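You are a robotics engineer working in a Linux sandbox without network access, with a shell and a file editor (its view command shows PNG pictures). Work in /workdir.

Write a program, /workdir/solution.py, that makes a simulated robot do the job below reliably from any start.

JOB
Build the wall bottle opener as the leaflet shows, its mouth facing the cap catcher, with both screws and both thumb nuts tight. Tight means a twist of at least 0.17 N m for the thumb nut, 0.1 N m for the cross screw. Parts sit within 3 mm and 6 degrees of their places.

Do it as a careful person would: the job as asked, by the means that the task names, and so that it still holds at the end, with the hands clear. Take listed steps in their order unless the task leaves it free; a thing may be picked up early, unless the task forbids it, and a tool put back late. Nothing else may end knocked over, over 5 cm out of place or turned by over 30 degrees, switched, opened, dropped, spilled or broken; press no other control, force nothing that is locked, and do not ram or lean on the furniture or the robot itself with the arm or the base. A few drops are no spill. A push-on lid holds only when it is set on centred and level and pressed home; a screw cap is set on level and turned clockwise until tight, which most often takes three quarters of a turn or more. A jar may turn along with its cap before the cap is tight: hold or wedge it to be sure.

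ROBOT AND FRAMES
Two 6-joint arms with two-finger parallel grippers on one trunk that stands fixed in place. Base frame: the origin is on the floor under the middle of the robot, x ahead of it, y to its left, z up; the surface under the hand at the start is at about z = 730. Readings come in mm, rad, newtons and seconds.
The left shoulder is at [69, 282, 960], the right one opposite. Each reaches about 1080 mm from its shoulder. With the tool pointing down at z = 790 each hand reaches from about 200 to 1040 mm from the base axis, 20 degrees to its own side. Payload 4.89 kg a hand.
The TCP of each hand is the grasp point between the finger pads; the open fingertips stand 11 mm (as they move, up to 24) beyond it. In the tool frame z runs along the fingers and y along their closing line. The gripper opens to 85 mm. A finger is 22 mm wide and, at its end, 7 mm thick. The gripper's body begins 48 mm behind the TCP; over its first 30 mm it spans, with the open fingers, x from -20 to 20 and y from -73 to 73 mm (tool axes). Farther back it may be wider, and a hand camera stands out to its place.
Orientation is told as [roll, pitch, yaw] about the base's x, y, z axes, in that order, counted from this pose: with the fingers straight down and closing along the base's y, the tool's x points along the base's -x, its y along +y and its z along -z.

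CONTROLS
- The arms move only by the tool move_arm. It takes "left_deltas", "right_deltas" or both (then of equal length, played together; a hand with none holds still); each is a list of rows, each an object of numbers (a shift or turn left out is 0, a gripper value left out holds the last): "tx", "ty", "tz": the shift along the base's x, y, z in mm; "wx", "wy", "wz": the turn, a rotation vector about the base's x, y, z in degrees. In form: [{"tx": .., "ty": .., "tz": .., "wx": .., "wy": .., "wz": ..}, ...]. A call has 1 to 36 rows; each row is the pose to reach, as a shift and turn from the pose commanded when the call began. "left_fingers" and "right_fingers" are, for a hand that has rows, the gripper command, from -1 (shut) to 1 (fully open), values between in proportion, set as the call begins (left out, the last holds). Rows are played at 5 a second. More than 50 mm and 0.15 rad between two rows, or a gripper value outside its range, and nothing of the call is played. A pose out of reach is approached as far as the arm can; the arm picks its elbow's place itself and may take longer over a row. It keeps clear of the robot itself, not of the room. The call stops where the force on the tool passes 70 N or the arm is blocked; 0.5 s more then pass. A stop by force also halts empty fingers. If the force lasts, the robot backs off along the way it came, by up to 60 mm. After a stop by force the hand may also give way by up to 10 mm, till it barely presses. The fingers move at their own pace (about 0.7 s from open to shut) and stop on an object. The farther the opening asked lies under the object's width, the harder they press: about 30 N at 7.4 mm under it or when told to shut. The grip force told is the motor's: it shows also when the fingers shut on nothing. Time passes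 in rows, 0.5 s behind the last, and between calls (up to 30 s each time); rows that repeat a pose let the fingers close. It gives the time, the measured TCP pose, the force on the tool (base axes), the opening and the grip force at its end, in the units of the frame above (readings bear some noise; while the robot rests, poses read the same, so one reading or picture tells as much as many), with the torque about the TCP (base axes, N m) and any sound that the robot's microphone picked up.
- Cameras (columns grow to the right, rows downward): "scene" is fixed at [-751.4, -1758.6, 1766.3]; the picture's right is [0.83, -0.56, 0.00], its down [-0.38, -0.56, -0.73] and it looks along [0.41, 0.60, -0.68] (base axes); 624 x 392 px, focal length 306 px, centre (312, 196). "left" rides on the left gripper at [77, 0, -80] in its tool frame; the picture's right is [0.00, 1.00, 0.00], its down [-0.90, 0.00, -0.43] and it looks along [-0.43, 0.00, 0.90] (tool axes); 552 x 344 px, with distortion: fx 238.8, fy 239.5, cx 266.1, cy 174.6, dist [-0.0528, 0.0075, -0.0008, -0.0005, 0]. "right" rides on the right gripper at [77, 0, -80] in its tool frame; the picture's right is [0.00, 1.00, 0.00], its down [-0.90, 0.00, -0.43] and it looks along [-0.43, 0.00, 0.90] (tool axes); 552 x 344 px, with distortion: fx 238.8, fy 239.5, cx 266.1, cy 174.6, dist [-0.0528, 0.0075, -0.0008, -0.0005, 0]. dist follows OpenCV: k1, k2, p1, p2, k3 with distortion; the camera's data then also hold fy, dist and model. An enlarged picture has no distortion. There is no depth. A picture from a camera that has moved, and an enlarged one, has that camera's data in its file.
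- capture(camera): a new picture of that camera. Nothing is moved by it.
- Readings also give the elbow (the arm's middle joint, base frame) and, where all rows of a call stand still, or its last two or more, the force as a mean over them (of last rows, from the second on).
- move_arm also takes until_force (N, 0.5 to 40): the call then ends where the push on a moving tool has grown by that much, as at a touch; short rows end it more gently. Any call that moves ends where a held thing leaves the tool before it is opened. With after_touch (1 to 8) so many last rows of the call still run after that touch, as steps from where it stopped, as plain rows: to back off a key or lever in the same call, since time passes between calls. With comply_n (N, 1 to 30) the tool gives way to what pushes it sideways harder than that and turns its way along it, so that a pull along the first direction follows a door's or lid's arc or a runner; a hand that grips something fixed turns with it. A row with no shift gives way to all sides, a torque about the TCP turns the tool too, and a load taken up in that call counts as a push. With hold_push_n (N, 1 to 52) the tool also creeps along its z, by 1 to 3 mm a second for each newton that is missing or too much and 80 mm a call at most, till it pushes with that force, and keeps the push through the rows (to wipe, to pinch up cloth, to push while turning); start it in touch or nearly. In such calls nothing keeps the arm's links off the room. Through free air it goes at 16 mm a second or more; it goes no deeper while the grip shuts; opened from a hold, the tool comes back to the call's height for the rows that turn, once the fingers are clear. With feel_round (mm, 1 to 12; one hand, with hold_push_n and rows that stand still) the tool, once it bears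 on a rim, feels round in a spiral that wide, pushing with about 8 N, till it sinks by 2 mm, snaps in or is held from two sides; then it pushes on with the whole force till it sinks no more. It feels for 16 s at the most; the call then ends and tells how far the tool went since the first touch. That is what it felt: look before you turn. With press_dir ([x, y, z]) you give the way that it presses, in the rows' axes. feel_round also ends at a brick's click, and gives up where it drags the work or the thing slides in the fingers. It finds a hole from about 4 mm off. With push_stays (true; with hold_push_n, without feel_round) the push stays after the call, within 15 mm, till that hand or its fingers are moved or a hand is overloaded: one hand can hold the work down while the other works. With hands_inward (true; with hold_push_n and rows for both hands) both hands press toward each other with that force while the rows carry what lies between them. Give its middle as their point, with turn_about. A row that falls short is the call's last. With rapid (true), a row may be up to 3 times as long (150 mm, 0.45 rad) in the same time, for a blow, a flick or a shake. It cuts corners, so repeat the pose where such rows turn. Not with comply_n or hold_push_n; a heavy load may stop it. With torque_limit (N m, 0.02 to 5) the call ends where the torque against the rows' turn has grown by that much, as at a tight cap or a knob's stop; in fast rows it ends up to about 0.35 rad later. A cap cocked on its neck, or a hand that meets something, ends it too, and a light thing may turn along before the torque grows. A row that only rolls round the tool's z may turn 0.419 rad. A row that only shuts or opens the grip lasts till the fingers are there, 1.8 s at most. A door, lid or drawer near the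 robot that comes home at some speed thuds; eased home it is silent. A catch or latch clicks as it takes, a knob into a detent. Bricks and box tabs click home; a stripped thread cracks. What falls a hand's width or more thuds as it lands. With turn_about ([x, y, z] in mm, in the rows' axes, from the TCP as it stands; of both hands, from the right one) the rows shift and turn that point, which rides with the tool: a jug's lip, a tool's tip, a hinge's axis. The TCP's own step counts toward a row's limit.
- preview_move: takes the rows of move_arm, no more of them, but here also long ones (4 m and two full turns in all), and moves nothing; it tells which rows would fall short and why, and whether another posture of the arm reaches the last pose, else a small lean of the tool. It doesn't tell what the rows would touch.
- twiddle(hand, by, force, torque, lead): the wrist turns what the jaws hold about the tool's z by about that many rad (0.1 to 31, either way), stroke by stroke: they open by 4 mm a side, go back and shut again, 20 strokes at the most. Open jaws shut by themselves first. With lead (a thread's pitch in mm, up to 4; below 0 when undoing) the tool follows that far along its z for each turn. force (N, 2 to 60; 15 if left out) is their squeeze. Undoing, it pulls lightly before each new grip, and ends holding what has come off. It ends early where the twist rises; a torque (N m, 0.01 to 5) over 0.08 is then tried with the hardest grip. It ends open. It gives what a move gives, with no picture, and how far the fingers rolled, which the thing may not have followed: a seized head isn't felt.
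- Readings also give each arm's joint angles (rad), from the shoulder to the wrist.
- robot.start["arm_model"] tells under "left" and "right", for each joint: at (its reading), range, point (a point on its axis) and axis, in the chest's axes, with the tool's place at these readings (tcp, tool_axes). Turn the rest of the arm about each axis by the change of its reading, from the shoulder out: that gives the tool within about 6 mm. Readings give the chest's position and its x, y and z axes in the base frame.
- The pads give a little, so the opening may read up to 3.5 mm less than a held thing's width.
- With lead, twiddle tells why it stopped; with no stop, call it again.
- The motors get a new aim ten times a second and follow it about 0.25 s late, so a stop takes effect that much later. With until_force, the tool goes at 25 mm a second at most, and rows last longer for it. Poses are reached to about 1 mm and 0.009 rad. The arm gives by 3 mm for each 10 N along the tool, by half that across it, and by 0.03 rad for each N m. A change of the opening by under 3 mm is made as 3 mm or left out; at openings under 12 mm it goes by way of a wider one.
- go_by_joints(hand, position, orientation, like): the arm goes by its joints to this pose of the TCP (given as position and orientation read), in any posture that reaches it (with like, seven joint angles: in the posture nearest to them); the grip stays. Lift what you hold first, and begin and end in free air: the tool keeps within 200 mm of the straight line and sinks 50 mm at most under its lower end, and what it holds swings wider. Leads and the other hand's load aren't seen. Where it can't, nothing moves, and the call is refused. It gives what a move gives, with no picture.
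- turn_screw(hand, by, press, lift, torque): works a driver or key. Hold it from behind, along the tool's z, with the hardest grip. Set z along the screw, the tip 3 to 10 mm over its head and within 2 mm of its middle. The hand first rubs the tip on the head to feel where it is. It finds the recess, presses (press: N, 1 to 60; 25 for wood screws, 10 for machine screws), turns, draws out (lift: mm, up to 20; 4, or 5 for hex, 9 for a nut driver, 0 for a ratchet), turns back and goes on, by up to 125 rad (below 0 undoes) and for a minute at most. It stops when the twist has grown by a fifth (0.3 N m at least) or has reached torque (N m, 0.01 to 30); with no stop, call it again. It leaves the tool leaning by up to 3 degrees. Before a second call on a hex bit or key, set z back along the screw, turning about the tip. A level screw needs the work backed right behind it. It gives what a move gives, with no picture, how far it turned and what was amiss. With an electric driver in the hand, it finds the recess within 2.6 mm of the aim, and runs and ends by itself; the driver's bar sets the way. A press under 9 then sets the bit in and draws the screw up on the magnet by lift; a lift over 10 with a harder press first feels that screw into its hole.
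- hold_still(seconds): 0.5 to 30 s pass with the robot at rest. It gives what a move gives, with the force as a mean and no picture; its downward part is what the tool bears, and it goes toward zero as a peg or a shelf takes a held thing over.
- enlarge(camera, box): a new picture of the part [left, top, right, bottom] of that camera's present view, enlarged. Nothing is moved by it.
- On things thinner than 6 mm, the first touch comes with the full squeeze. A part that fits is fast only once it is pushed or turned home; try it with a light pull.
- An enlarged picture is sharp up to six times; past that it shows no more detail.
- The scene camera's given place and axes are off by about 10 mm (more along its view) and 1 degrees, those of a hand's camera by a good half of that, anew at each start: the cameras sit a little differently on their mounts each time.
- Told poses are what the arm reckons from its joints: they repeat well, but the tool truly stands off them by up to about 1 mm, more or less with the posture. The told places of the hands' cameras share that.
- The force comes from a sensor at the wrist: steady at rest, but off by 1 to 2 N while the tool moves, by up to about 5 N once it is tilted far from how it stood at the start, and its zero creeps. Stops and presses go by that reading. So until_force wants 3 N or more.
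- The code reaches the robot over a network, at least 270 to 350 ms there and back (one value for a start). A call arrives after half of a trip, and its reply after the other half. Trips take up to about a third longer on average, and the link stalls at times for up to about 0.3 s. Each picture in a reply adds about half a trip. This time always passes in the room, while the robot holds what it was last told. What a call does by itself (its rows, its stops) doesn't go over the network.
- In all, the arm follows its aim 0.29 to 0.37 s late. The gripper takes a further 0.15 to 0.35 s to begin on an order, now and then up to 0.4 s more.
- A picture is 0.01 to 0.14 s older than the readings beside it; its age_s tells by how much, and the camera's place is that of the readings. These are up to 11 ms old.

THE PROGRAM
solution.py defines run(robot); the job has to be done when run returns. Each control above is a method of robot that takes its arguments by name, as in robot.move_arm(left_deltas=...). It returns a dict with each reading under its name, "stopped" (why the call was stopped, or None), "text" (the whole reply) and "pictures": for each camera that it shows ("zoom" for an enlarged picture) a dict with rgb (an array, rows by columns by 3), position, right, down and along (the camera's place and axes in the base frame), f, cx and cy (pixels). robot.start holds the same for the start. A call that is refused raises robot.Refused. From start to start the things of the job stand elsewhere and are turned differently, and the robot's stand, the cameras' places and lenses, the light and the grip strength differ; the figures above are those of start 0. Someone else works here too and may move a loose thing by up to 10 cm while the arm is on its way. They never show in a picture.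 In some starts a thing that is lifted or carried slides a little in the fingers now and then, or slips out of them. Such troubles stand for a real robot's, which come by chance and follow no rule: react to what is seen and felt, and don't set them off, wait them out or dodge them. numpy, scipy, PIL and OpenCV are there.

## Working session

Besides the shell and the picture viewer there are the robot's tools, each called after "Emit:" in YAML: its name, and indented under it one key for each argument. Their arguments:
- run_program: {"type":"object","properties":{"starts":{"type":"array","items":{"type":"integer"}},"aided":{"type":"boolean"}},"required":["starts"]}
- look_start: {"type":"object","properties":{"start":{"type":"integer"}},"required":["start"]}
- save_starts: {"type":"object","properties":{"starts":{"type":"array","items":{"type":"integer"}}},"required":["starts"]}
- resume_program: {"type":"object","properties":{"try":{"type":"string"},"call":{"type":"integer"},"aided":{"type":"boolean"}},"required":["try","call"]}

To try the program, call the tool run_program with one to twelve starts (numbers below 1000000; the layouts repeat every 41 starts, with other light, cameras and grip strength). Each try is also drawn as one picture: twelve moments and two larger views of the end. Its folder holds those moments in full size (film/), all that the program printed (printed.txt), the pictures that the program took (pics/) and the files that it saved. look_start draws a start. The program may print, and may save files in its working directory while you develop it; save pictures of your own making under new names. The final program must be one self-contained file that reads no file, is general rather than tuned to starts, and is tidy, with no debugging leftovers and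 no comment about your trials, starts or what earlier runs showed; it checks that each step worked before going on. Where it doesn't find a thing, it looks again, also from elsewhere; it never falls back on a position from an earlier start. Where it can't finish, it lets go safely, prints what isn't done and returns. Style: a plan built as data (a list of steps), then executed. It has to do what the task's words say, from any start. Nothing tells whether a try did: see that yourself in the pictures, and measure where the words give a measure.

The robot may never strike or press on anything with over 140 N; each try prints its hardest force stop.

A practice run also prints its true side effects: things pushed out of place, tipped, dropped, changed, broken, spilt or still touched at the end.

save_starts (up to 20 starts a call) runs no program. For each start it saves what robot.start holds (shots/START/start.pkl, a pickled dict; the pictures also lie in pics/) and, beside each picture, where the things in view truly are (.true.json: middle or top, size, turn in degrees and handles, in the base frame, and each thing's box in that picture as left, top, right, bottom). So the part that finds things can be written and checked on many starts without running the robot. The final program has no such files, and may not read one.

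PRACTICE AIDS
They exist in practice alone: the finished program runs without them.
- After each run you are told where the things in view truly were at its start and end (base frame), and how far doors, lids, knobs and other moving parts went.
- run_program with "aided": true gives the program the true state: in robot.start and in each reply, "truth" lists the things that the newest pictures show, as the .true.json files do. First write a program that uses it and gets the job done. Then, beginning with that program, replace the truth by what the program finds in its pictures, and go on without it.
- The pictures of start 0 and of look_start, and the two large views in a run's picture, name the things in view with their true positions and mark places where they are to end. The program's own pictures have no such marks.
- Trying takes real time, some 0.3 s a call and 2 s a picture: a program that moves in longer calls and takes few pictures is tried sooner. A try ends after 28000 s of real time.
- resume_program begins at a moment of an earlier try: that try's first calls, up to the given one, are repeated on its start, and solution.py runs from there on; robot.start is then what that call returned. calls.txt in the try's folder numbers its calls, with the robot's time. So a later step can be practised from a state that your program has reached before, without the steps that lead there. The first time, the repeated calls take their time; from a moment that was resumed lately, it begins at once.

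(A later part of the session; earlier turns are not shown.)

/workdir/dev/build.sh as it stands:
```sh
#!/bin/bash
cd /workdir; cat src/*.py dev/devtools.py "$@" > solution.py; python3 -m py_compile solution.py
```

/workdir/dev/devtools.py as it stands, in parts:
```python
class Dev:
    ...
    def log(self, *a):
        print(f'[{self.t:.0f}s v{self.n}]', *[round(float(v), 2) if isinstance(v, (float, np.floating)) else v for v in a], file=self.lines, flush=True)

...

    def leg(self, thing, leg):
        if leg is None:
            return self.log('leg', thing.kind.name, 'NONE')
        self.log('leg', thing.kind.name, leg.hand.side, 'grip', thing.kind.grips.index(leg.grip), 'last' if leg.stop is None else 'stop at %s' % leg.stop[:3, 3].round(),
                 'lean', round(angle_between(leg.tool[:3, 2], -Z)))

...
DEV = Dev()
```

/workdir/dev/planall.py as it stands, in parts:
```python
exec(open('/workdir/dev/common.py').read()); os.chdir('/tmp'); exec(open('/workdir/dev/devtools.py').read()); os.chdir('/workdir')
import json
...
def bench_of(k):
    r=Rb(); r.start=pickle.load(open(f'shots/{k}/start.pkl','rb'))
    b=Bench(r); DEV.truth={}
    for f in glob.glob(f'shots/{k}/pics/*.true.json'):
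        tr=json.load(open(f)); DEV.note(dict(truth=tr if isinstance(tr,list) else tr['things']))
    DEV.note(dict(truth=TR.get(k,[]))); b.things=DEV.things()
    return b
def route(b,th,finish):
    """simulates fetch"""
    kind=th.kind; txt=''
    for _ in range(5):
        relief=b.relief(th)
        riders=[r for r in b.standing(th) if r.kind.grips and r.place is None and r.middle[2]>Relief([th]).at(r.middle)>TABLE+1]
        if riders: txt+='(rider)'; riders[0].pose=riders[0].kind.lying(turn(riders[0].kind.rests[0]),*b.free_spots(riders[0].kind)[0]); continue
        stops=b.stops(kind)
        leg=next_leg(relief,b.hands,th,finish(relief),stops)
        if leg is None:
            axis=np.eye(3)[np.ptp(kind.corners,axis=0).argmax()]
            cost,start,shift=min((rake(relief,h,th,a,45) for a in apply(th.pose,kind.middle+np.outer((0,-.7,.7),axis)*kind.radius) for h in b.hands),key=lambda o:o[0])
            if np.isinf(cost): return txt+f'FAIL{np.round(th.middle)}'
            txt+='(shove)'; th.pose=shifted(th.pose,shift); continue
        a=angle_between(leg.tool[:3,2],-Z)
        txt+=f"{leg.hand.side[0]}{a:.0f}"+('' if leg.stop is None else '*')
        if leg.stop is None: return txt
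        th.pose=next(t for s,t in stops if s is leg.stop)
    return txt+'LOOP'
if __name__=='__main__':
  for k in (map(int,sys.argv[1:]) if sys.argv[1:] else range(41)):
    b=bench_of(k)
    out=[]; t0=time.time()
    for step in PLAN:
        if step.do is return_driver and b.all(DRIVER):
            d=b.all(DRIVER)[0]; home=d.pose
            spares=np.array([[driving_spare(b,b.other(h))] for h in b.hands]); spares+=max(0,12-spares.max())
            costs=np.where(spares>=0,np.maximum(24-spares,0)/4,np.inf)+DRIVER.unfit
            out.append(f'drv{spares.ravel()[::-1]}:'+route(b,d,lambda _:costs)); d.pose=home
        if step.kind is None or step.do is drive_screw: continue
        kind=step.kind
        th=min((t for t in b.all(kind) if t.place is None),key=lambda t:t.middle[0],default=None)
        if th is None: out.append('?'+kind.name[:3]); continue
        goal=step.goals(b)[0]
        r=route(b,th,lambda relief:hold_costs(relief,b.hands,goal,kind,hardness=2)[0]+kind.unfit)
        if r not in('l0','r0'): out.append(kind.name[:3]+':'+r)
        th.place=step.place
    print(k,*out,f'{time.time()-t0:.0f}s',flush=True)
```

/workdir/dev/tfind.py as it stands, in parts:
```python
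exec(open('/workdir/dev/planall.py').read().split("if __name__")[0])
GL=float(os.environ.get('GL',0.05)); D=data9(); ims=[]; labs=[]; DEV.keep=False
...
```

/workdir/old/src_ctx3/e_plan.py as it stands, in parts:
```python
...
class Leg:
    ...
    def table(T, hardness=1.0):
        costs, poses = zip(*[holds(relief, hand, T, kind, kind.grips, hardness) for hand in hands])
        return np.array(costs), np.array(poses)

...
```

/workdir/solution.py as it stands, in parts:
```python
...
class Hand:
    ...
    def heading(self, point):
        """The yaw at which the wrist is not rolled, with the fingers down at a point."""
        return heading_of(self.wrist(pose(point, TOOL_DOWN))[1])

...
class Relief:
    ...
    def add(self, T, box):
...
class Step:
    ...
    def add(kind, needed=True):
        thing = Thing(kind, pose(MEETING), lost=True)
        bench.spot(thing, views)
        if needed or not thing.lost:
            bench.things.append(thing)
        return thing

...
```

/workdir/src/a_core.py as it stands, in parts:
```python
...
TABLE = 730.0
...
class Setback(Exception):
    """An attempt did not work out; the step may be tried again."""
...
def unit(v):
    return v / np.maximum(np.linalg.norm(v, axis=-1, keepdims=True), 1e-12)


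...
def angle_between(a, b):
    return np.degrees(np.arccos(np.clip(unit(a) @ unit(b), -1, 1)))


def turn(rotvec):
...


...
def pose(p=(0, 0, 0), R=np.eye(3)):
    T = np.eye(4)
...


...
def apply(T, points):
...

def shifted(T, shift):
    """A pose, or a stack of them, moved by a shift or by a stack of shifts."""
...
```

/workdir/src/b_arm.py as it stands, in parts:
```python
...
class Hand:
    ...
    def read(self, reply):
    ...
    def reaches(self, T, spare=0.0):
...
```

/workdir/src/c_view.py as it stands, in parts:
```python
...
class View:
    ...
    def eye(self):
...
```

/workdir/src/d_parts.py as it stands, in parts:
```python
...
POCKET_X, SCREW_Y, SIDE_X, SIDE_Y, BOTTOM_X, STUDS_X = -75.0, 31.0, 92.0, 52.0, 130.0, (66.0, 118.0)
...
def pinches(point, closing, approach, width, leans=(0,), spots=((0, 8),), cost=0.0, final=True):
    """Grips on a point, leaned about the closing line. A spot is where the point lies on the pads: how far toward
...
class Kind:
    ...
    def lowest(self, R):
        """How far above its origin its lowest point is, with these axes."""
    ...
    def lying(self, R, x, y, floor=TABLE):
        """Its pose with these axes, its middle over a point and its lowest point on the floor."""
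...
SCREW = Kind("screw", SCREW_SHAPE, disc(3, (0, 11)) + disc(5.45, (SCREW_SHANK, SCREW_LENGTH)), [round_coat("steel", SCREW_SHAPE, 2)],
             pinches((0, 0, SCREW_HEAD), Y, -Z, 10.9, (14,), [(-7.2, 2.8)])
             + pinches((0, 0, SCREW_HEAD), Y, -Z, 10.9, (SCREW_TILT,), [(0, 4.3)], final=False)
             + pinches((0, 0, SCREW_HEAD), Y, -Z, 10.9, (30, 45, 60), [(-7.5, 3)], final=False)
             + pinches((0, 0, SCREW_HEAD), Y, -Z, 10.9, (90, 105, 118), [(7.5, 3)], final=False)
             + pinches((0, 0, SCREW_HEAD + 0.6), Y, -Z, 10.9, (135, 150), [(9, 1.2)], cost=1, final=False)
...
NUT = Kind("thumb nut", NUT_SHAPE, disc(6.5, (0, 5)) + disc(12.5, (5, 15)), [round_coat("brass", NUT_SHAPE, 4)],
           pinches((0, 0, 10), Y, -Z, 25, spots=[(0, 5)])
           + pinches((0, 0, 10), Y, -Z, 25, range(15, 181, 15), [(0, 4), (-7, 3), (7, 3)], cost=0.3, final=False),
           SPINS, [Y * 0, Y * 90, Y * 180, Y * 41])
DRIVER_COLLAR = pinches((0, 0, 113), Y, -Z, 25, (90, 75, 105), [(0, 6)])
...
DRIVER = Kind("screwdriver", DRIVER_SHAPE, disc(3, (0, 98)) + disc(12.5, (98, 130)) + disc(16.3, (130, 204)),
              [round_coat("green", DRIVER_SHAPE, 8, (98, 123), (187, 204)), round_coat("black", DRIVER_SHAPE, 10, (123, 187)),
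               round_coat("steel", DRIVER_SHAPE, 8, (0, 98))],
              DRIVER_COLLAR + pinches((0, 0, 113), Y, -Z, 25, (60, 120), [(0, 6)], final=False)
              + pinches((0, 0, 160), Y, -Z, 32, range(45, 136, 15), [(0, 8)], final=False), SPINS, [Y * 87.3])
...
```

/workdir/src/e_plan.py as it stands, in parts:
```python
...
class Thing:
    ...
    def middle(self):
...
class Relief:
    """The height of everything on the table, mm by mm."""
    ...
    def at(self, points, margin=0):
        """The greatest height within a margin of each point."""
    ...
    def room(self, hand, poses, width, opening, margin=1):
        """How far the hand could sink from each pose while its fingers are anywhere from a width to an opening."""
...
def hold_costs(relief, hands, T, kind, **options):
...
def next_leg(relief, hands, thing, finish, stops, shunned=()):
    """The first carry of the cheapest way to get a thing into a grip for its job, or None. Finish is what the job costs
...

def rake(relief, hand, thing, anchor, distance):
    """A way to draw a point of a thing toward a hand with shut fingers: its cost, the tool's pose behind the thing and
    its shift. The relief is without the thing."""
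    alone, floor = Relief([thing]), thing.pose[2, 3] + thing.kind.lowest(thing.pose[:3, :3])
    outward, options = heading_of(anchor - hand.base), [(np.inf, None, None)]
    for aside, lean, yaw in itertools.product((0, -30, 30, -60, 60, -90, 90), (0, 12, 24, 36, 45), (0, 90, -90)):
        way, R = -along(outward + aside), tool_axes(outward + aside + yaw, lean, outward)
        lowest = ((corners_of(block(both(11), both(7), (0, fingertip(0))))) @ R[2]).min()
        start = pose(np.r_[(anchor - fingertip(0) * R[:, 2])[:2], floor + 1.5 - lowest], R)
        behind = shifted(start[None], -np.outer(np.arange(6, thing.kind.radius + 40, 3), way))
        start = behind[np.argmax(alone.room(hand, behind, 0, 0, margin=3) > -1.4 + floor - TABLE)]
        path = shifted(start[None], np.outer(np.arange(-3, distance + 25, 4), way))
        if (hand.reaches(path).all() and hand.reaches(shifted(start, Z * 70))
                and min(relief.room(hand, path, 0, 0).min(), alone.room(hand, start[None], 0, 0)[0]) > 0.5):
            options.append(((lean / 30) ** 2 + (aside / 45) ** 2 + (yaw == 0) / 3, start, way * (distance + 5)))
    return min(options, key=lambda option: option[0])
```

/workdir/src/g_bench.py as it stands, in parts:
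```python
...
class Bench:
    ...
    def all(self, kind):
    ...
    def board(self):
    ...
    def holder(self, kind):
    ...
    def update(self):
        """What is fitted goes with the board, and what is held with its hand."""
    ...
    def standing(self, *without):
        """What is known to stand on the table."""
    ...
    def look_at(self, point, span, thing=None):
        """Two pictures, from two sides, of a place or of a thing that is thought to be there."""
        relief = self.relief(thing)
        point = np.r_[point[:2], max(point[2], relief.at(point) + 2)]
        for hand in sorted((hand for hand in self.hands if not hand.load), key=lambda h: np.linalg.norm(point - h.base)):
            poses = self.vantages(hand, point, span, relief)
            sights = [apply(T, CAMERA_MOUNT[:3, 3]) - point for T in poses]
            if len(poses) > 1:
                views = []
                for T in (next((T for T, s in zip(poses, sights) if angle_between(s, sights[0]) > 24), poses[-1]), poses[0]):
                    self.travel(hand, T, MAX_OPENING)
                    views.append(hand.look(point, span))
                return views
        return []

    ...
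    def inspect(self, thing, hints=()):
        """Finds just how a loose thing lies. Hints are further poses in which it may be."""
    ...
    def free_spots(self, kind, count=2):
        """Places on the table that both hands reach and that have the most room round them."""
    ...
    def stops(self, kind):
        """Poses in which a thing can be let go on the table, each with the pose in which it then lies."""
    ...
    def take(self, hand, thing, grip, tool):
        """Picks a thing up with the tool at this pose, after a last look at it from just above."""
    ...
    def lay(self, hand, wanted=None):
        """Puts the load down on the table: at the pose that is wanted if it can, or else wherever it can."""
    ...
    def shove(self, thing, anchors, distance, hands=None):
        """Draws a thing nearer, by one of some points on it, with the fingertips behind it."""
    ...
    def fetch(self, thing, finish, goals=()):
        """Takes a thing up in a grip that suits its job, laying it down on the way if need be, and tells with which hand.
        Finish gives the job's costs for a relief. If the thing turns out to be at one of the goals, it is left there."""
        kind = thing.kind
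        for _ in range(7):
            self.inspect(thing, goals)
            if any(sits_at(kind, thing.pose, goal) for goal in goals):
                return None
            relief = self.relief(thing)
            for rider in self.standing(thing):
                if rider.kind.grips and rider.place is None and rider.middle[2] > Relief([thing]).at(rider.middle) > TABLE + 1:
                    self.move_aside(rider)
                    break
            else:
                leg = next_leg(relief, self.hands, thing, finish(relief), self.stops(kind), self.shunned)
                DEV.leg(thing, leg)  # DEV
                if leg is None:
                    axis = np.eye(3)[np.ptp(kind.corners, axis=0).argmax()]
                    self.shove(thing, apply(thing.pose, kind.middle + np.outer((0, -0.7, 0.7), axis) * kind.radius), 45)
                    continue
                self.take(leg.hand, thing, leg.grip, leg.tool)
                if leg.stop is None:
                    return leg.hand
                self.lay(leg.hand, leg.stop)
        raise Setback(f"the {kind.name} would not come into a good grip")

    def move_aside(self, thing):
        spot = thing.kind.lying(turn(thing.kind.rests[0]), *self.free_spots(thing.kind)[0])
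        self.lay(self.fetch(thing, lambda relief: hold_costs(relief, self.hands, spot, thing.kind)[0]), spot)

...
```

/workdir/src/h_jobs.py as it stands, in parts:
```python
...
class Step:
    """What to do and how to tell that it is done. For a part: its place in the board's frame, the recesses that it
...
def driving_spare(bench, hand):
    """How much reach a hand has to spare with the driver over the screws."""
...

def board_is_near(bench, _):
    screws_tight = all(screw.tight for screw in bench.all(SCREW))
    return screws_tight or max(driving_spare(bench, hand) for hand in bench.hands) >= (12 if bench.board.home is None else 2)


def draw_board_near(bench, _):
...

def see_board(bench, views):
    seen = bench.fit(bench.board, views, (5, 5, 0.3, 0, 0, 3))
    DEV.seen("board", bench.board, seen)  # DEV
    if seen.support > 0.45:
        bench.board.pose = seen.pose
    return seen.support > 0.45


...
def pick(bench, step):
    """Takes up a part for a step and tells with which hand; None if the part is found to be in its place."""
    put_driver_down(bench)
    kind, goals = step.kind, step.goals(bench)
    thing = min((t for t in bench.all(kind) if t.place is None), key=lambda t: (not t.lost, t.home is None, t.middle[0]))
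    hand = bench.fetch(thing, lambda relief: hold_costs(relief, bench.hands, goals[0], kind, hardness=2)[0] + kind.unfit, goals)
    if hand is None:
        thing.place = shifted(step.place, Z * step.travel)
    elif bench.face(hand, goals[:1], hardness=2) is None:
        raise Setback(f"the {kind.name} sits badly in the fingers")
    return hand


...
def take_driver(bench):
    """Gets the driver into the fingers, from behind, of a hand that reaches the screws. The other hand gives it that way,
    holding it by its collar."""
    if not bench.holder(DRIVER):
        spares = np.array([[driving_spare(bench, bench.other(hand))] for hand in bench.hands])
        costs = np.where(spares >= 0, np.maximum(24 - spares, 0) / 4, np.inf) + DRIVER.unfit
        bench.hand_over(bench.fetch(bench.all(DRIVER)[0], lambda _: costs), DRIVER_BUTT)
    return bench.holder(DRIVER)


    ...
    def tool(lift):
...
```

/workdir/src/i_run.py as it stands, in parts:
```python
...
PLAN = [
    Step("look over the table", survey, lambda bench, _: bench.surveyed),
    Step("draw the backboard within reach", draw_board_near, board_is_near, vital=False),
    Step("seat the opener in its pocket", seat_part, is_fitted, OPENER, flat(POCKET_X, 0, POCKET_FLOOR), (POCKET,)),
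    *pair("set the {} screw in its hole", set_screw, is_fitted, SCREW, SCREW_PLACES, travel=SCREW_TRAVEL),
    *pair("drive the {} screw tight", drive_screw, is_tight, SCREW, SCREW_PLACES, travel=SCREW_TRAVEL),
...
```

View /workdir/pics/a.png

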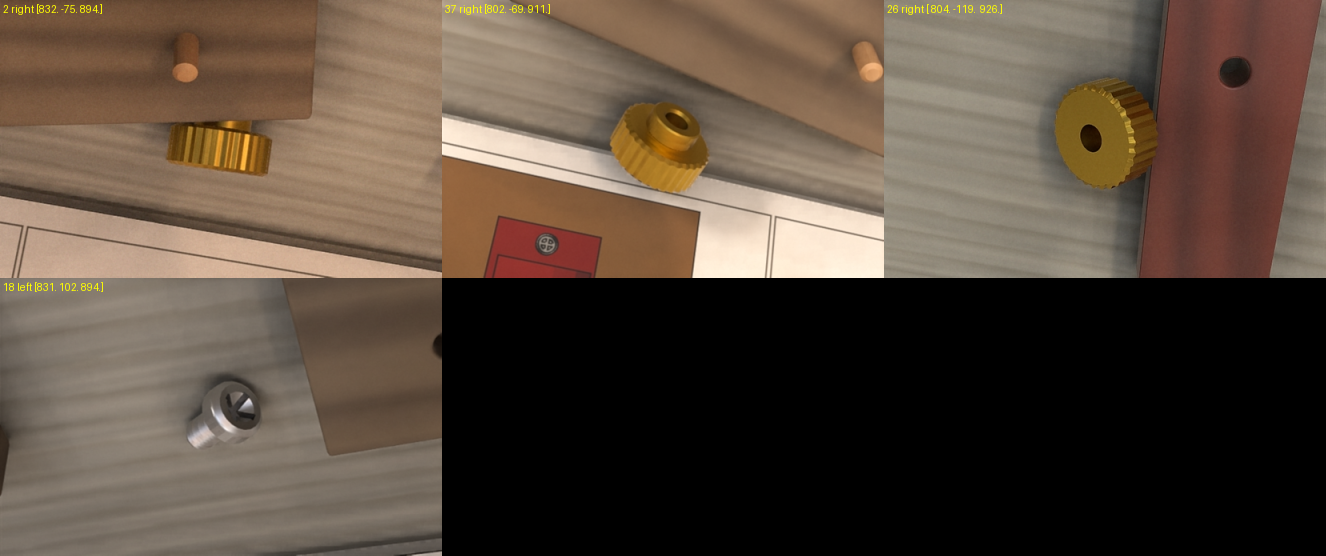

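```bash
cd /workdir && python3 - <<'EOF'
p='src/e_plan.py'; s=open(p).read()
s=s.replace('''def rake(relief, hand, thing, anchor, distance):
    """A way to draw a point of a thing toward a hand with shut fingers: its cost, the tool's pose behind the thing and
    its shift. The relief is without the thing."""
    alone, floor = Relief([thing]), thing.pose[2, 3] + thing.kind.lowest(thing.pose[:3, :3])
''','''def rake(relief, others, hand, thing, anchor, distance):
    """A way to draw a point of a thing toward a hand with shut fingers: its cost, the tool's pose behind the thing and
    its shift. Others is the relief without the thing."""
    floor = others.at(thing.middle)
''')
s=s.replace('''        start = behind[np.argmax(alone.room(hand, behind, 0, 0, margin=3) > -1.4 + floor - TABLE)]
        path = shifted(start[None], np.outer(np.arange(-3, distance + 25, 4), way))
        if (hand.reaches(path).all() and hand.reaches(shifted(start, Z * 70))
                and min(relief.room(hand, path, 0, 0).min(), alone.room(hand, start[None], 0, 0)[0]) > 0.5):
''','''        clear = relief.room(hand, behind, 0, 0, margin=3) > 0.5
        start = behind[clear.argmax()]
        path = shifted(start[None], np.outer(np.arange(0, distance + 12, 4), way))
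        if (clear.any() and hand.reaches(path).all() and hand.reaches(shifted(start, Z * 70))
                and others.room(hand, path, 0, 0).min() > 0.5):
''')
open(p,'w').write(s)

p='src/g_bench.py'; s=open(p).read()
s=s.replace('''        relief = self.relief(thing)
        (cost, start, shift), hand = min(((rake(relief, hand, thing, anchor, distance), hand) for anchor in anchors
''','''        reliefs = self.relief(), self.relief(thing)
        (cost, start, shift), hand = min(((rake(*reliefs, hand, thing, anchor, distance), hand) for anchor in anchors
''')
old=s[s.index("            relief = self.relief(thing)\n            for rider"):s.index('''        raise Setback(f"the {kind.name} would not come''')]
new='''            relief, stops = self.relief(thing), self.stops(kind)
            leg = next_leg(relief, self.hands, thing, finish(relief), stops, self.shunned)
            blocker = self.blocker(thing, leg is None)
            DEV.leg(thing, leg, blocker)  # DEV
            if blocker:
                self.move_aside(blocker)
            elif leg is None:
                axis = np.eye(3)[np.ptp(kind.corners, axis=0).argmax()]
                self.shove(thing, apply(thing.pose, kind.middle + np.outer((0, -0.7, 0.7), axis) * kind.radius), 40)
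            else:
                self.take(leg.hand, thing, leg.grip, leg.tool)
                if leg.stop is None:
                    return leg.hand
                self.lay(leg.hand, leg.stop)
'''
s=s.replace(old,new)
s=s.replace('''    def move_aside(self, thing):
''','''    def blocker(self, thing, stuck):
        """A loose part that lies on a thing or, if the hands are stuck, one that keeps them from it."""
        top = Relief([thing])
        loose = [other for other in self.standing(thing) if other.kind.grips and other.place is None]
        for other in loose:
            if other.middle[2] > top.at(other.middle) > TABLE + 1:
                return other
        for other in loose if stuck else ():
            if (np.linalg.norm(other.middle - thing.middle) < other.kind.radius + thing.kind.radius + 60 and self.can_take(other)
                    and self.can_take(thing, other) and not self.can_take(thing)):
                return other
        return None

    def can_take(self, thing, *without):
        return np.isfinite(hold_costs(self.relief(thing, *without), self.hands, thing.pose, thing.kind)[0]).any()

    def move_aside(self, thing):
''')
open(p,'w').write(s)

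p='src/h_jobs.py'; s=open(p).read()
old=s[s.index("def board_is_near"):s.index("def see_board")]
new='''def draw_board_near(bench, point, distance):
    """Draws a point of the board toward the hand that is nearer to it."""
    bench.inspect(bench.board)
    hand = min(bench.hands, key=lambda hand: np.linalg.norm(apply(bench.board.pose, point) - hand.base))
    bench.shove(bench.board, apply(bench.board.pose, [point + X * x for x in (0, -25, 25, -50, 50)]), distance, [hand])
    bench.inspect(bench.board)


'''
s=s.replace(old,new)
old=s[s.index("    kind, goals = step.kind, step.goals(bench)"):s.index("    if hand is None:\n        thing.place")]
new='''    kind = step.kind
    thing = min((t for t in bench.all(kind) if t.place is None), key=lambda t: (not t.lost, t.home is None, t.middle[0]))

    def finish(relief):
        return hold_costs(relief, bench.hands, step.goals(bench)[0], kind, hardness=2)[0] + kind.unfit

    for _ in range(3):
        if np.isinf(finish(bench.relief(thing))).all():
            draw_board_near(bench, step.place[:3, 3], 18)
    goals = step.goals(bench)
    hand = bench.fetch(thing, finish, goals)
'''
s=s.replace(old,new)
s=s.replace('''    if not bench.holder(DRIVER):
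        spares = np.array([[driving_spare(bench, bench.other(hand))] for hand in bench.hands])
        costs''','''    if not bench.holder(DRIVER):
        for least in (8, 2, 2, None):
            spares = np.array([[driving_spare(bench, bench.other(hand))] for hand in bench.hands])
            if least and spares.max() < least:
                draw_board_near(bench, X * POCKET_X, min(18 - spares.max(), 35))
        costs''')
open(p,'w').write(s)
p='src/i_run.py'; s=open(p).read()
s=s.replace('''    Step("draw the backboard within reach", draw_board_near, board_is_near, vital=False),
''','')
open(p,'w').write(s)
p='dev/devtools.py'; s=open(p).read()
s=s.replace('''    def leg(self, thing, leg):
''','''    def leg(self, thing, leg, blocker):
        if blocker:
            return self.log('leg', thing.kind.name, 'BLOCKED by', blocker.kind.name)
''')
open(p,'w').write(s)

p='dev/planall.py'; s=open(p).read()
s=s[:s.index('def route')]+'''def route(b,th,finish):
    """simulates fetch"""
    kind=th.kind; txt=''
    for _ in range(5):
        relief=b.relief(th); stops=b.stops(kind)
        leg=next_leg(relief,b.hands,th,finish(relief),stops)
        r=b.blocker(th,leg is None)
        if r: txt+=f'(aside {r.kind.name})'; r.pose=r.kind.lying(turn(r.kind.rests[0]),*b.free_spots(r.kind)[0]); continue
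        if leg is None:
            axis=np.eye(3)[np.ptp(kind.corners,axis=0).argmax()]
            cost,start,shift=min((rake(b.relief(),relief,h,th,a,40) for a in apply(th.pose,kind.middle+np.outer((0,-.7,.7),axis)*kind.radius) for h in b.hands),key=lambda o:o[0])
            if np.isinf(cost): return txt+f'FAIL{np.round(th.middle)}'
            txt+='(shove)'; th.pose=shifted(th.pose,shift-5*unit(shift)); continue
        a=angle_between(leg.tool[:3,2],-Z)
        txt+=f"{leg.hand.side[0]}{a:.0f}"+('' if leg.stop is None else '*')
        if leg.stop is None: return txt
        th.pose=next(t for s,t in stops if s is leg.stop)
    return txt+'LOOP'
def near(b,point,distance):
    hand=min(b.hands,key=lambda h:np.linalg.norm(apply(b.board.pose,point)-h.base))
    cost,start,shift=min((rake(b.relief(),b.relief(b.board),hand,b.board,a,distance) for a in apply(b.board.pose,[point+X*x for x in (0,-25,25,-50,50)])),key=lambda o:o[0])
    if np.isinf(cost): return '(BOARDFAIL)'
    b.board.pose=shifted(b.board.pose,shift-5*unit(shift)); b.update()
    return f'(board{cost:.1f})'
if __name__=='__main__':
  rng=np.random.default_rng(int(os.environ.get('SEED',0)))
  for k in (map(int,sys.argv[1:]) if sys.argv[1:] else range(41)):
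    b=bench_of(k)
    for t in b.things:
        if t.kind in (SCREW,NUT): t.pose=pose(t.middle,turn(Z*rng.uniform(0,360)))@pose(-t.middle)@t.pose
    out=[]; t0=time.time()
    for step in PLAN:
        if step.do is return_driver and b.all(DRIVER):
            d=b.all(DRIVER)[0]; home=d.pose; txt=''
            for least in (8,2,2,None):
                spares=np.array([[driving_spare(b,b.other(h))] for h in b.hands])
                if least and spares.max()<least: txt+=near(b,X*POCKET_X,min(18-spares.max(),35))
            costs=np.where(spares>=0,np.maximum(24-spares,0)/4,np.inf)+DRIVER.unfit
            out.append(f'drv{spares.ravel()[::-1]}:'+txt+route(b,d,lambda _:costs)); d.pose=home
        if step.kind is None or step.do is drive_screw: continue
        kind=step.kind
        th=min((t for t in b.all(kind) if t.place is None),key=lambda t:t.middle[0],default=None)
        if th is None: continue
        finish=lambda relief:hold_costs(relief,b.hands,step.goals(b)[0],kind,hardness=2)[0]+kind.unfit
        r=''
        for _ in range(3):
            if np.isinf(finish(b.relief(th))).all(): r+=near(b,step.place[:3,3],18)
        r+=route(b,th,finish)
        if '(' in r or 'FAIL' in r or r.count('*')>1: out.append(kind.name[:3]+':'+r)
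        th.place=step.place
    out=[o for o in out if '(' in o or 'FAIL' in o or o.count('*')>1]
    if out: print(k,*out,flush=True)
'''
open(p,'w').write(s)
EOF
dev/build.sh; (SEED=1 python3 dev/planall.py > /tmp/p1.txt 2>&1 &  SEED=2 python3 dev/planall.py > /tmp/p2.txt 2>&1; wait); cat /tmp/p1.txt; echo; cat /tmp/p2.txt
```

```text
2 thu:FAIL[986. -33. 740.]
9 sla:(aside thumb nut)r0
12 sla:(aside thumb nut)r0
14 drv[-100   14]:(board0.6)l12
17 scr:(board0.2)(board0.0)r0*l60
21 scr:(board0.0)l0*l60
25 scr:(aside slat)l60
26 sla:(shove)(shove)r30*r0
34 thu:(shove)(shove)FAIL[ 720. -217.  738.]
37 thu:FAIL[917. -37. 742.]

2 thu:FAIL[986. -33. 740.]
9 sla:(aside thumb nut)r0
12 sla:(aside thumb nut)r0
14 drv[-100   14]:(board0.6)l12
17 scr:(board0.2)(board0.0)r0*l60
18 scr:(shove)l15*r60
21 scr:(board0.0)l0*l60
26 sla:(shove)(shove)r30*r0
34 thu:(shove)(shove)FAIL[ 720. -217.  738.]
37 thu:FAIL[917. -37. 742.]
```

```bash
cd /workdir && python3 - <<'EOF'
p='src/d_parts.py'; s=open(p).read()
s=s.replace('''range(15, 181, 15), [(0, 4), (-7, 3), (7, 3)], cost=0.3, final=False),''','''range(15, 181, 15), [(0, 4), (-7, 3), (7, 3)], cost=0.3, final=False)
           + pinches((0, 0, 7), Y, -Z, 25, range(105, 151, 15), [(3, 2.5), (7, 2.5)], cost=0.6, final=False),''')
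open(p,'w').write(s)
EOF
cat > /tmp/d4.py <<'EOF'
__name__='x'
exec(open('/workdir/dev/planall.py').read())
for k,c,tilt,hs in ((34,(785,-174),180,[0]),(2,(986,-33),41,[-10,5,17,30]),(37,(917,-37),90,[-50,-35,-20,-5,10])):
  for h in hs:
    b=bench_of(k)
    for step in PLAN:
        if step.kind not in (None,NUT) and step.do is not drive_screw:
            t=next((t for t in b.all(step.kind) if t.place is None),None)
            if t: t.place=step.place
    th=min(b.all(NUT),key=lambda t:np.hypot(*(t.middle[:2]-c)))
    th.pose=NUT.lying(turn(Z*h)@turn(Y*tilt),*c)
    step=PLAN[-2]
    print(k,h,route(b,th,lambda relief:hold_costs(relief,b.hands,step.goals(b)[0],NUT,hardness=2)[0]+NUT.unfit))
EOF
python3 /tmp/d4.py
```

```text
34 0 (shove)(shove)FAIL[ 720. -217.  738.]
2 -10 FAIL[986. -33. 740.]
2 5 FAIL[986. -33. 740.]
2 17 r34*l41
2 30 FAIL[986. -33. 740.]
37 -50 FAIL[917. -37. 742.]
37 -35 FAIL[917. -37. 742.]
37 -20 FAIL[917. -37. 742.]
37 -5 r15*r30*r41
37 10 r15*r30*r41
```

```bash
cd /workdir && python3 - <<'EOF'
p='src/d_parts.py'; s=open(p).read()
s=s.replace('''range(105, 151, 15), [(3, 2.5), (7, 2.5)], cost=0.6, final=False),''','''range(105, 151, 15), [(-3, 2.5), (-7, 2.5)], cost=0.6, final=False)
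           + [grip for skew in (-22, 22) for lean in (45, 60, 75, 90, 105, 120) for way in [turn(Y * lean) @ -Z]
              for grip in pinches((0, 0, 10), turn(way * skew) @ Y, way, 26, spots=[(0, 4), (-7, 3), (7, 3)], cost=3, final=False)],''')
open(p,'w').write(s)
EOF
time python3 /tmp/d4.py
```

```text
34 0 r45*r30*r41
2 -10 r36*l41
2 5 FAIL[986. -33. 740.]
2 17 r34*l41
2 30 FAIL[986. -33. 740.]
37 -50 FAIL[917. -37. 742.]
37 -35 l15*l30*l41
37 -20 r15*l30*l41
37 -5 r15*r30*r41
37 10 r15*r30*r41
real	0m37.100s
user	0m36.787s
sys	0m0.382s
```

```bash
cd /workdir && sed -i 's/for skew in (-22, 22) for lean in (45, 60, 75, 90, 105, 120) for way/for skew in (-22, -11, 11, 22) for lean in (60, 75, 90, 105) for way/; s/spots=\[(0, 4), (-7, 3), (7, 3)\], cost=3, final=False)\],/spots=[(0, 4), (-7, 3), (7, 3)],\n                                  cost=2 + abs(skew) \/ 11, final=False)],/' src/d_parts.py && python3 /tmp/d4.py && dev/build.sh
python3 - <<'EOF'
import ast,builtins
src=open('/workdir/solution.py').read(); t=ast.parse(src)
defined=set(dir(builtins))
for n in ast.walk(t):
    if isinstance(n,(ast.FunctionDef,ast.ClassDef)): defined.add(n.name)
    elif isinstance(n,ast.Name) and isinstance(n.ctx,ast.Store): defined.add(n.id)
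    elif isinstance(n,ast.arg): defined.add(n.arg)
    elif isinstance(n,ast.alias): defined.add((n.asname or n.name).split('.')[0])
    elif isinstance(n,ast.ExceptHandler) and n.name: defined.add(n.name)
print({n.id for n in ast.walk(t) if isinstance(n,ast.Name) and n.id not in defined})
EOF
```

```text
34 0 r45*r30*r41
2 -10 r36*l41
2 5 r34*l41
2 17 r34*l41
2 30 r34*r41
37 -50 FAIL[917. -37. 742.]
37 -35 l15*l30*l41
37 -20 r15*r30*r41
37 -5 r15*r30*r41
37 10 r15*r30*r41
set()
```

Emit:
run_program:
  starts: [5,0,34]
  aided: true

```text
start 5: the program ran to its end; ended at 629 s after 232 calls; force stops 0; side effects: none; picture: runs/018_start5/film.png
truly, at the start (base frame, mm): oak backboard middle [617.0, 71.0, 771.0], turned 79.0 degrees; notched catcher side middle [639.0, -150.0, 766.0], turned -78.0 degrees; notched catcher side middle [649.0, -197.0, 766.0], turned -78.0 degrees; catcher bottom middle [660.0, -244.0, 762.0], turned -78.0 degrees; front slat middle [852.0, -140.0, 736.0], turned -93.0 degrees; front slat middle [807.0, -289.0, 736.0], turned 84.0 degrees; cast opener middle [799.0, 291.0, 746.0], turned -141.0 degrees; thumb nut middle [870.0, -88.0, 737.0], turned 165.0 degrees; thumb nut middle [709.0, 283.0, 737.0], turned -92.0 degrees; cross screw middle [829.0, 175.0, 734.0], turned 76.0 degrees; cross screw middle [846.0, 106.0, 734.0], turned -13.0 degrees; cross screwdriver middle [774.0, 388.0, 745.0], turned -5.0 degrees; panel rack middle [649.0, -197.0, 743.0], turned -78.0 degrees; opener blank middle [668.0, 558.0, 741.0], turned 0.0 degrees; backing square middle [613.0, 640.0, 736.0], turned -90.0 degrees; heel block middle [698.0, 640.0, 743.0], turned -90.0 degrees
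truly, at the end (base frame, mm): oak backboard middle [617.0, 71.0, 771.0], turned 79.0 degrees; notched catcher side middle [639.0, -150.0, 766.0], turned -78.0 degrees; notched catcher side middle [649.0, -197.0, 766.0], turned -78.0 degrees; catcher bottom middle [660.0, -244.0, 762.0], turned -78.0 degrees; front slat middle [852.0, -140.0, 736.0], turned -93.0 degrees; front slat middle [807.0, -289.0, 736.0], turned 84.0 degrees; cast opener middle [423.0, 331.0, 746.0], turned 169.0 degrees; thumb nut middle [870.0, -88.0, 737.0], turned 165.0 degrees; thumb nut middle [597.0, 271.0, 737.0], turned -21.0 degrees; cross screw middle [829.0, 175.0, 734.0], turned 76.0 degrees; cross screw middle [846.0, 106.0, 734.0], turned -13.0 degrees; opener blank middle [668.0, 558.0, 741.0], turned 0.0 degrees; backing square middle [613.0, 640.0, 736.0], turned -90.0 degrees; heel block middle [698.0, 640.0, 743.0], turned -90.0 degrees; cross screwdriver middle [774.0, 388.0, 745.0], turned -5.0 degrees; maple bottle opener middle [573.0, -765.0, 741.0], turned -90.0 degrees
Could not seat the opener in its pocket: the fingers met something above the thumb nut.
Could not seat the opener in its pocket: the fingers met something above the thumb nut.
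Could not seat the opener in its pocket: the opener would not come into a good grip.
Could not seat the opener in its pocket: the right hand fell short by 31 mm (None).
Could not seat the opener in its pocket: the right hand fell short by 31 mm (None).
Could not seat the opener in its pocket: the right hand fell short by 32 mm (None).
Could not seat the opener in its pocket: the right hand fell short by 33 mm (None).
Could not seat the opener in its pocket: the right hand fell short by 33 mm (None).
Not done: seat the opener in its pocket; set the first screw in its hole; set the second screw in its hole; drive the first screw tight; drive the second screw tight; stand the first side panel in its groove; stand the second side panel in its groove; stand the bottom panel in its groove; lay the first slat over its stud; lay the second slat over its stud; run the first thumb nut tight; run the second thumb nut tight.

start 0: the program ran to its end; ended at 434 s after 142 calls; force stops 0; side effects: none; picture: runs/018_start0/film.png
truly, at the start (base frame, mm): oak backboard middle [744.0, 70.0, 771.0], turned -90.0 degrees; notched catcher side middle [615.0, -180.0, 766.0], turned -75.0 degrees; notched catcher side middle [627.0, -227.0, 766.0], turned -75.0 degrees; catcher bottom middle [640.0, -273.0, 762.0], turned -75.0 degrees; front slat middle [779.0, -195.0, 736.0], turned -35.0 degrees; front slat middle [849.0, -324.0, 736.0], turned -69.0 degrees; cast opener middle [544.0, 289.0, 746.0], turned 145.0 degrees; thumb nut middle [907.0, -14.0, 737.0], turned 29.0 degrees; thumb nut middle [616.0, 22.0, 737.0], turned 97.0 degrees; cross screw middle [864.0, 9.0, 734.0], turned 88.0 degrees; cross screw middle [758.0, 319.0, 734.0],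 turned 104.0 degrees; panel rack middle [627.0, -227.0, 743.0], turned -75.0 degrees; cross screwdriver middle [827.0, 419.0, 745.0], turned -20.0 degrees; opener blank middle [718.0, 558.0, 741.0], turned 0.0 degrees; screw block middle [913.0, 180.0, 741.0], turned -90.0 degrees; backing square middle [663.0, 640.0, 736.0], turned -90.0 degrees
truly, at the end (base frame, mm): oak backboard middle [744.0, 70.0, 771.0], turned -90.0 degrees; notched catcher side middle [615.0, -180.0, 766.0], turned -75.0 degrees; notched catcher side middle [627.0, -227.0, 766.0], turned -75.0 degrees; catcher bottom middle [640.0, -273.0, 762.0], turned -75.0 degrees; front slat middle [779.0, -195.0, 736.0], turned -35.0 degrees; front slat middle [849.0, -324.0, 736.0], turned -69.0 degrees; cast opener middle [441.0, 313.0, 746.0], turned 164.0 degrees; thumb nut middle [907.0, -14.0, 737.0], turned 29.0 degrees; thumb nut middle [616.0, 22.0, 737.0], turned 97.0 degrees; cross screw middle [864.0, 9.0, 734.0], turned 88.0 degrees; cross screw middle [758.0, 319.0, 734.0], turned 104.0 degrees; backing square middle [663.0, 640.0, 736.0], turned -90.0 degrees; opener blank middle [718.0, 558.0, 741.0], turned 0.0 degrees; panel rack middle [627.0, -227.0, 743.0], turned -75.0 degrees; heel block middle [748.0, 640.0, 743.0], turned -90.0 degrees; maple bottle opener middle [623.0, -765.0, 741.0], turned -90.0 degrees
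Could not seat the opener in its pocket: the right hand fell short by 13 mm (None).
Could not seat the opener in its pocket: the right hand fell short by 13 mm (None).
Could not seat the opener in its pocket: the right hand fell short by 14 mm (None).
Could not seat the opener in its pocket: the right hand fell short by 15 mm (None).
Could not seat the opener in its pocket: the right hand fell short by 13 mm (None).
Could not seat the opener in its pocket: the right hand fell short by 13 mm (None).
Could not seat the opener in its pocket: the right hand fell short by 13 mm (None).
Could not seat the opener in its pocket: the right hand fell short by 14 mm (None).
Not done: seat the opener in its pocket; set the first screw in its hole; set the second screw in its hole; drive the first screw tight; drive the second screw tight; stand the first side panel in its groove; stand the second side panel in its groove; stand the bottom panel in its groove; lay the first slat over its stud; lay the second slat over its stud; run the first thumb nut tight; run the second thumb nut tight.

start 34: the program ran to its end; ended at 518 s after 174 calls; force stops 0; side effects: none; picture: runs/018_start34/film.png
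truly, at the start (base frame, mm): oak backboard middle [721.0, 90.0, 771.0], turned -91.0 degrees; notched catcher side middle [687.0, -162.0, 766.0], turned -94.0 degrees; notched catcher side middle [684.0, -210.0, 766.0], turned -94.0 degrees; catcher bottom middle [680.0, -257.0, 762.0], turned -94.0 degrees; front slat middle [867.0, -131.0, 736.0], turned -36.0 degrees; front slat middle [812.0, -297.0, 736.0], turned -177.0 degrees; cast opener middle [600.0, 354.0, 746.0], turned -79.0 degrees; thumb nut middle [785.0, -174.0, 737.0], turned 50.0 degrees; thumb nut middle [794.0, -95.0, 737.0], turned 20.0 degrees; cross screw middle [729.0, 276.0, 734.0], turned 155.0 degrees; cross screw middle [618.0, 147.0, 734.0], turned -135.0 degrees; panel rack middle [684.0, -210.0, 743.0], turned -94.0 degrees; screw block middle [863.0, 230.0, 741.0], turned -90.0 degrees; cross screwdriver middle [860.0, 422.0, 745.0], turned 15.0 degrees; nut board middle [863.0, 70.0, 743.0], turned -90.0 degrees; opener blank middle [668.0, 608.0, 741.0], turned 0.0 degrees
truly, at the end (base frame, mm): oak backboard middle [721.0, 90.0, 771.0], turned -91.0 degrees; notched catcher side middle [687.0, -162.0, 766.0], turned -94.0 degrees; notched catcher side middle [684.0, -210.0, 766.0], turned -94.0 degrees; catcher bottom middle [680.0, -257.0, 762.0], turned -94.0 degrees; front slat middle [867.0, -131.0, 736.0], turned -36.0 degrees; front slat middle [812.0, -297.0, 736.0], turned -177.0 degrees; cast opener middle [412.0, 354.0, 746.0], turned -73.0 degrees; thumb nut middle [785.0, -174.0, 737.0], turned 50.0 degrees; thumb nut middle [794.0, -95.0, 737.0], turned 20.0 degrees; cross screw middle [729.0, 276.0, 734.0], turned 155.0 degrees; cross screw middle [618.0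, 147.0, 734.0], turned -135.0 degrees; opener blank middle [668.0, 608.0, 741.0], turned 0.0 degrees; maple bottle opener middle [573.0, -715.0, 741.0], turned -90.0 degrees; backing square middle [613.0, 690.0, 736.0], turned -90.0 degrees; heel block middle [698.0, 690.0, 743.0], turned -90.0 degrees; walnut bottle opener middle [573.0, -795.0, 741.0], turned -90.0 degrees
Could not seat the opener in its pocket: the right hand fell short by 6 mm (None).
Could not seat the opener in its pocket: the right hand fell short by 6 mm (None).
Could not seat the opener in its pocket: the right hand fell short by 5 mm (None).
Could not seat the opener in its pocket: the right hand fell short by 8 mm (None).
Could not seat the opener in its pocket: the right hand fell short by 7 mm (None).
Could not seat the opener in its pocket: the right hand fell short by 8 mm (None).
Could not seat the opener in its pocket: the right hand fell short by 7 mm (None).
Could not seat the opener in its pocket: the right hand fell short by 69 mm (None).
Not done: seat the opener in its pocket; set the first screw in its hole; set the second screw in its hole; drive the first screw tight; drive the second screw tight; stand the first side panel in its groove; stand the second side panel in its groove; stand the bottom panel in its groove; lay the first slat over its stud; lay the second slat over its stud; run the first thumb nut tight; run the second thumb nut tight.
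```

```bash
cd /workdir && grep -v "^\S* \S*   survey" runs/018_start0/log.txt | cut -c1-230 | head -40;  grep -h "survey" runs/018_start*/log.txt | cut -c12-130
```

```text
[0s v0] STEP look over the table cpu 1
[58s v16] lens right 0.95 2 [-2.31  5.11 -2.68] [ 0.25 -0.48 -0.19] [-0.   -0.   -0.28]
[82s v20] lens left 0.98 1 [-1.72  4.04 -1.88] [ 0.46 -0.29  0.17] [-0.06 -0.96  0.32]
[82s v20] STEP seat the opener in its pocket cpu 21
[110s v22] recognised opener left support 1.0 fill 0.95 at [544. 290. 719.] err [  0.    1.  -27.1] yaw -180 tilt 179/0 scores [0.65 0.89 0.91 0.85 0.87 0.75 0.5  0.63 1.   1.38 1.38]
[110s v22] leg opener NONE
[110s v22] shove opener left 0.0 [584.58 279.07 755.8 ] [-43.46  11.67  -0.  ]
[144s v24] recognised opener left support 1.0 fill 0.91 at [513. 297. 719.] err [ -0.2   1.  -27.1] yaw 180 tilt 179/0 scores [1.43 0.89 0.75 0.54 1.36 1.37 0.76]
[144s v24] leg opener NONE
[144s v24] shove opener left 0.0 [553.36 285.99 755.8 ] [-43.43  11.79  -0.  ]
[174s v26] recognised opener left support 0.93 fill 0.91 at [477. 304. 719.] err [ -0.5   1.  -27.1] yaw -180 tilt 179/0 scores [1.36 0.69 0.65 0.84 0.77 1.3  1.29 1.3 ]
[174s v26] leg opener NONE
[174s v26] shove opener left 0.0 [515.03 293.57 755.8 ] [-43.36  12.04  -0.  ]
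[205s v28] recognised opener left support 0.93 fill 0.9 at [441. 313. 719.] err [ -0.1   0.4 -27.1] yaw -180 tilt 179/0 scores [1.36 0.83 0.78 0.8  0.5  0.69 0.56 0.64 0.83 1.31 0.82]
[205s v28] leg opener NONE
[205s v28] shove opener right 0.0 [465.81 361.33 755.8 ] [-20.74 -39.94  -0.  ]
[218s v28] SETBACK Setback('the right hand fell short by 13 mm (None)') follow:209 < cross:1271 < travel:1239 < shove:1557 < fetch:1581 < pick:1866 < seat_part:1906
[218s v28] STEP seat the opener in its pocket cpu 37
[235s v30] recognised opener left support 0.93 fill 0.92 at [441. 313. 719.] err [ -0.2   0.4 -27.1] yaw -180 tilt 179/0 scores [1.37 0.82 0.79 0.73 1.31 1.3  1.31]
[235s v30] leg opener NONE
[235s v30] shove opener right 0.0 [465.7  361.33 755.8 ] [-20.73 -39.94  -0.  ]
[248s v30] SETBACK Setback('the right hand fell short by 13 mm (None)') follow:209 < cross:1271 < travel:1239 < shove:1557 < fetch:1581 < pick:1866 < seat_part:1906
[248s v30] STEP seat the opener in its pocket cpu 41
[265s v32] recognised opener left support 0.93 fill 0.9 at [441. 314. 719.] err [ -0.1   0.5 -27.1] yaw -180 tilt 179/0 scores [1.36 0.67 0.82 0.77 0.72 0.44 0.59 0.7  1.29 0.92 0.67]
[265s v32] leg opener NONE
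[265s v32] shove opener right 0.0 [465.82 361.46 755.8 ] [-20.73 -39.94  -0.  ]
[279s v32] SETBACK Setback('the right hand fell short by 14 mm (None)') follow:209 < cross:1271 < travel:1239 < shove:1557 < fetch:1581 < pick:1866 < seat_part:1906
[279s v32] STEP seat the opener in its pocket cpu 46
[295s v34] recognised opener left support 0.93 fill 0.94 at [441. 314. 719.] err [ -0.2   0.8 -27.1] yaw -180 tilt 179/0 scores [1.38 0.63 0.73 0.46 0.69 0.83 0.89 0.81]
[295s v34] leg opener NONE
[295s v34] shove opener right 0.0 [465.62 361.69 755.8 ] [-20.72 -39.95  -0.  ]
[307s v34] SETBACK Setback('the right hand fell short by 15 mm (None)') follow:209 < cross:1271 < travel:1239 < shove:1557 < fetch:1581 < pick:1866 < seat_part:1906
[307s v34] STEP seat the opener in its pocket cpu 50
[324s v36] recognised opener left support 0.93 fill 0.91 at [441. 314. 719.] err [ -0.1   0.7 -27.1] yaw -180 tilt 179/0 scores [1.37 0.67 0.66 0.74 0.55 0.68 1.31 1.3  0.59]
[324s v36] leg opener NONE
[324s v36] shove opener right 0.0 [465.75 361.59 755.8 ] [-20.73 -39.94  -0.  ]
[338s v36] SETBACK Setback('the right hand fell short by 13 mm (None)') follow:209 < cross:1271 < travel:1239 < shove:1557 < fetch:1581 < pick:1866 < seat_part:1906
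[338s v36] STEP seat the opener in its pocket cpu 54
[354s v38] recognised opener left support 0.93 fill 0.9 at [441. 314. 719.] err [ -0.2   0.5 -27.1] yaw -180 tilt 179/0 scores [1.36 0.66 0.78 1.3  1.29 1.29]
[354s v38] leg opener NONE
 survey backboard  [744.  71. 771.] err [-0.2  1.2  0. ] yaw 0 tilt 0/0
 survey leaflet  [1030.   56.  870.] err [-42.    1.3   6.6] yaw 90 tilt 0/0
 survey panel rack  [ 628. -226.  743.] err [1.  0.9 0. ] yaw 0 tilt 0/0
 survey side panel  [ 616. -180.  766.] err [ 1.1 -0.3  0. ] yaw -0 tilt 0/0
 survey side panel  [ 628. -227.  766.] err [1.5 0.5 0. ] yaw -1 tilt 0/0
 survey bottom panel  [ 639. -273.  762.] err [-1.1  0.4  0.5] yaw -1 tilt 0/0
 survey nut board  [915.  57. 743.] err [-0.8 -1.1  0. ] yaw -1 tilt 0/0
 survey screw block  [912. 181. 741.] err [-0.6  1.4  0. ] yaw 0 tilt 0/0
 survey opener  [541. 281. 746.] err [-3. -8.  0.] yaw 2 tilt 180/0
 survey slat  [ 849. -324.  736.] err [0.4 0.4 0. ] yaw -0 tilt 0/0
 survey slat  [ 779. -194.  736.] err [-0.2  1.2  0. ] yaw -1 tilt 0/0
 survey screwdriver  [825. 420. 744.] err [-2.4  0.8 -1.2] yaw -1 tilt 87/0
 survey thumb nut  [616.  24. 740.] err [-0.1  1.7  3. ] yaw -41 tilt 41/0
 survey thumb nut  [907. -13. 738.] err [0.3 1.1 0.5] yaw -26 tilt 0/0
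 survey screw  [862.   8. 738.] err [-1.6 -0.9  3.6] yaw 79 tilt 180/74
 survey screw  [757. 318. 734.] err [-0.9 -0.7  0.4] yaw -171 tilt 75/74
 survey backboard  [721.  91. 771.] err [-0.4  0.8  0. ] yaw -0 tilt 0/0
 survey leaflet  [985.  99. 870.] err [-42.1  -0.8   6.6] yaw 90 tilt 0/0
 survey panel rack  [ 683. -209.  743.] err [-0.8  0.6  0. ] yaw -0 tilt 0/0
 survey side panel  [ 687. -162.  766.] err [-0.1  0.4  0. ] yaw -0 tilt 0/0
 survey side panel  [ 683. -210.  766.] err [-0.7  0.3  0. ] yaw -0 tilt 0/0
 survey bottom panel  [ 680. -257.  762.] err [-0.4 -0.3  0.5] yaw 0 tilt 0/0
 survey nut board  [862.  70. 743.] err [-1.5  0.1  0. ] yaw -0 tilt 0/0
 survey screw block  [863. 230. 741.] err [-0.5  0.3  0. ] yaw 0 tilt 0/0
 survey opener  [594. 354. 746.] err [-6.1 -0.3  0. ] yaw 3 tilt 180/0
 survey slat  [ 812. -297.  736.] err [ 0.2 -0.2  0. ] yaw -0 tilt 0/0
 survey slat  [ 867. -131.  736.] err [-0.4  0.1  0. ] yaw -0 tilt 0/0
 survey screwdriver  [856. 421. 744.] err [-3.8 -0.7 -1.2] yaw 0 tilt 87/0
 survey thumb nut  [ 785. -174.  738.] err [0.  0.1 0.5] yaw -50 tilt 180/180
 survey thumb nut  [794. -96. 740.] err [ 0.4 -0.9  3. ] yaw -80 tilt 41/0
 survey screw  [618. 148. 738.] err [0.3 1.2 3.6] yaw -38 tilt 180/74
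 survey screw  [1118. -109.  734.] err [ 388.9 -384.5    0.4] yaw -137 tilt 74/74
 survey backboard  [618.  71. 771.] err [ 0.8 -0.4  0. ] yaw -0 tilt 0/0
 survey leaflet  [985.  50. 870.] err [-41.9   0.1   6.6] yaw -90 tilt 0/0
 survey panel rack  [ 650. -198.  743.] err [ 0.5 -0.7  0. ] yaw 0 tilt 0/0
 survey bottom panel  [ 660. -244.  762.] err [ 0.  -0.5  0.5] yaw 0 tilt 0/0
 survey side panel  [ 649. -198.  766.] err [ 0.3 -0.8  0. ] yaw 0 tilt 0/0
 survey side panel  [ 639. -151.  766.] err [-0.  -0.9  0. ] yaw 0 tilt 0/0
 survey nut board  [863.  20. 743.] err [-0.4 -0.3  0. ] yaw -1 tilt 0/0
 survey screw block  [863. 180. 741.] err [-0.1 -0.3  0. ] yaw 0 tilt 0/0
 survey opener  [798. 285. 746.] err [-1.2 -5.7  0. ] yaw -2 tilt 180/0
 survey slat  [ 807. -290.  736.] err [ 0.3 -1.   0. ] yaw -0 tilt 0/0
 survey slat  [ 852. -141.  736.] err [-0.5 -1.1  0. ] yaw 0 tilt 0/0
 survey screwdriver  [772. 387. 744.] err [-2.5 -0.6 -1.2] yaw -0 tilt 87/0
 survey thumb nut  [709. 283. 738.] err [0.1 0.1 0.5] yaw -76 tilt 0/0
 survey thumb nut  [870. -88. 738.] err [ 0.5 -0.4  0.5] yaw 7 tilt 0/0
 survey screw  [831. 173. 738.] err [ 1.5 -1.5  3.6] yaw 106 tilt 180/74
 survey screw  [846. 106. 734.] err [ 0.4 -0.1  0.4] yaw -22 tilt 74/74
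```

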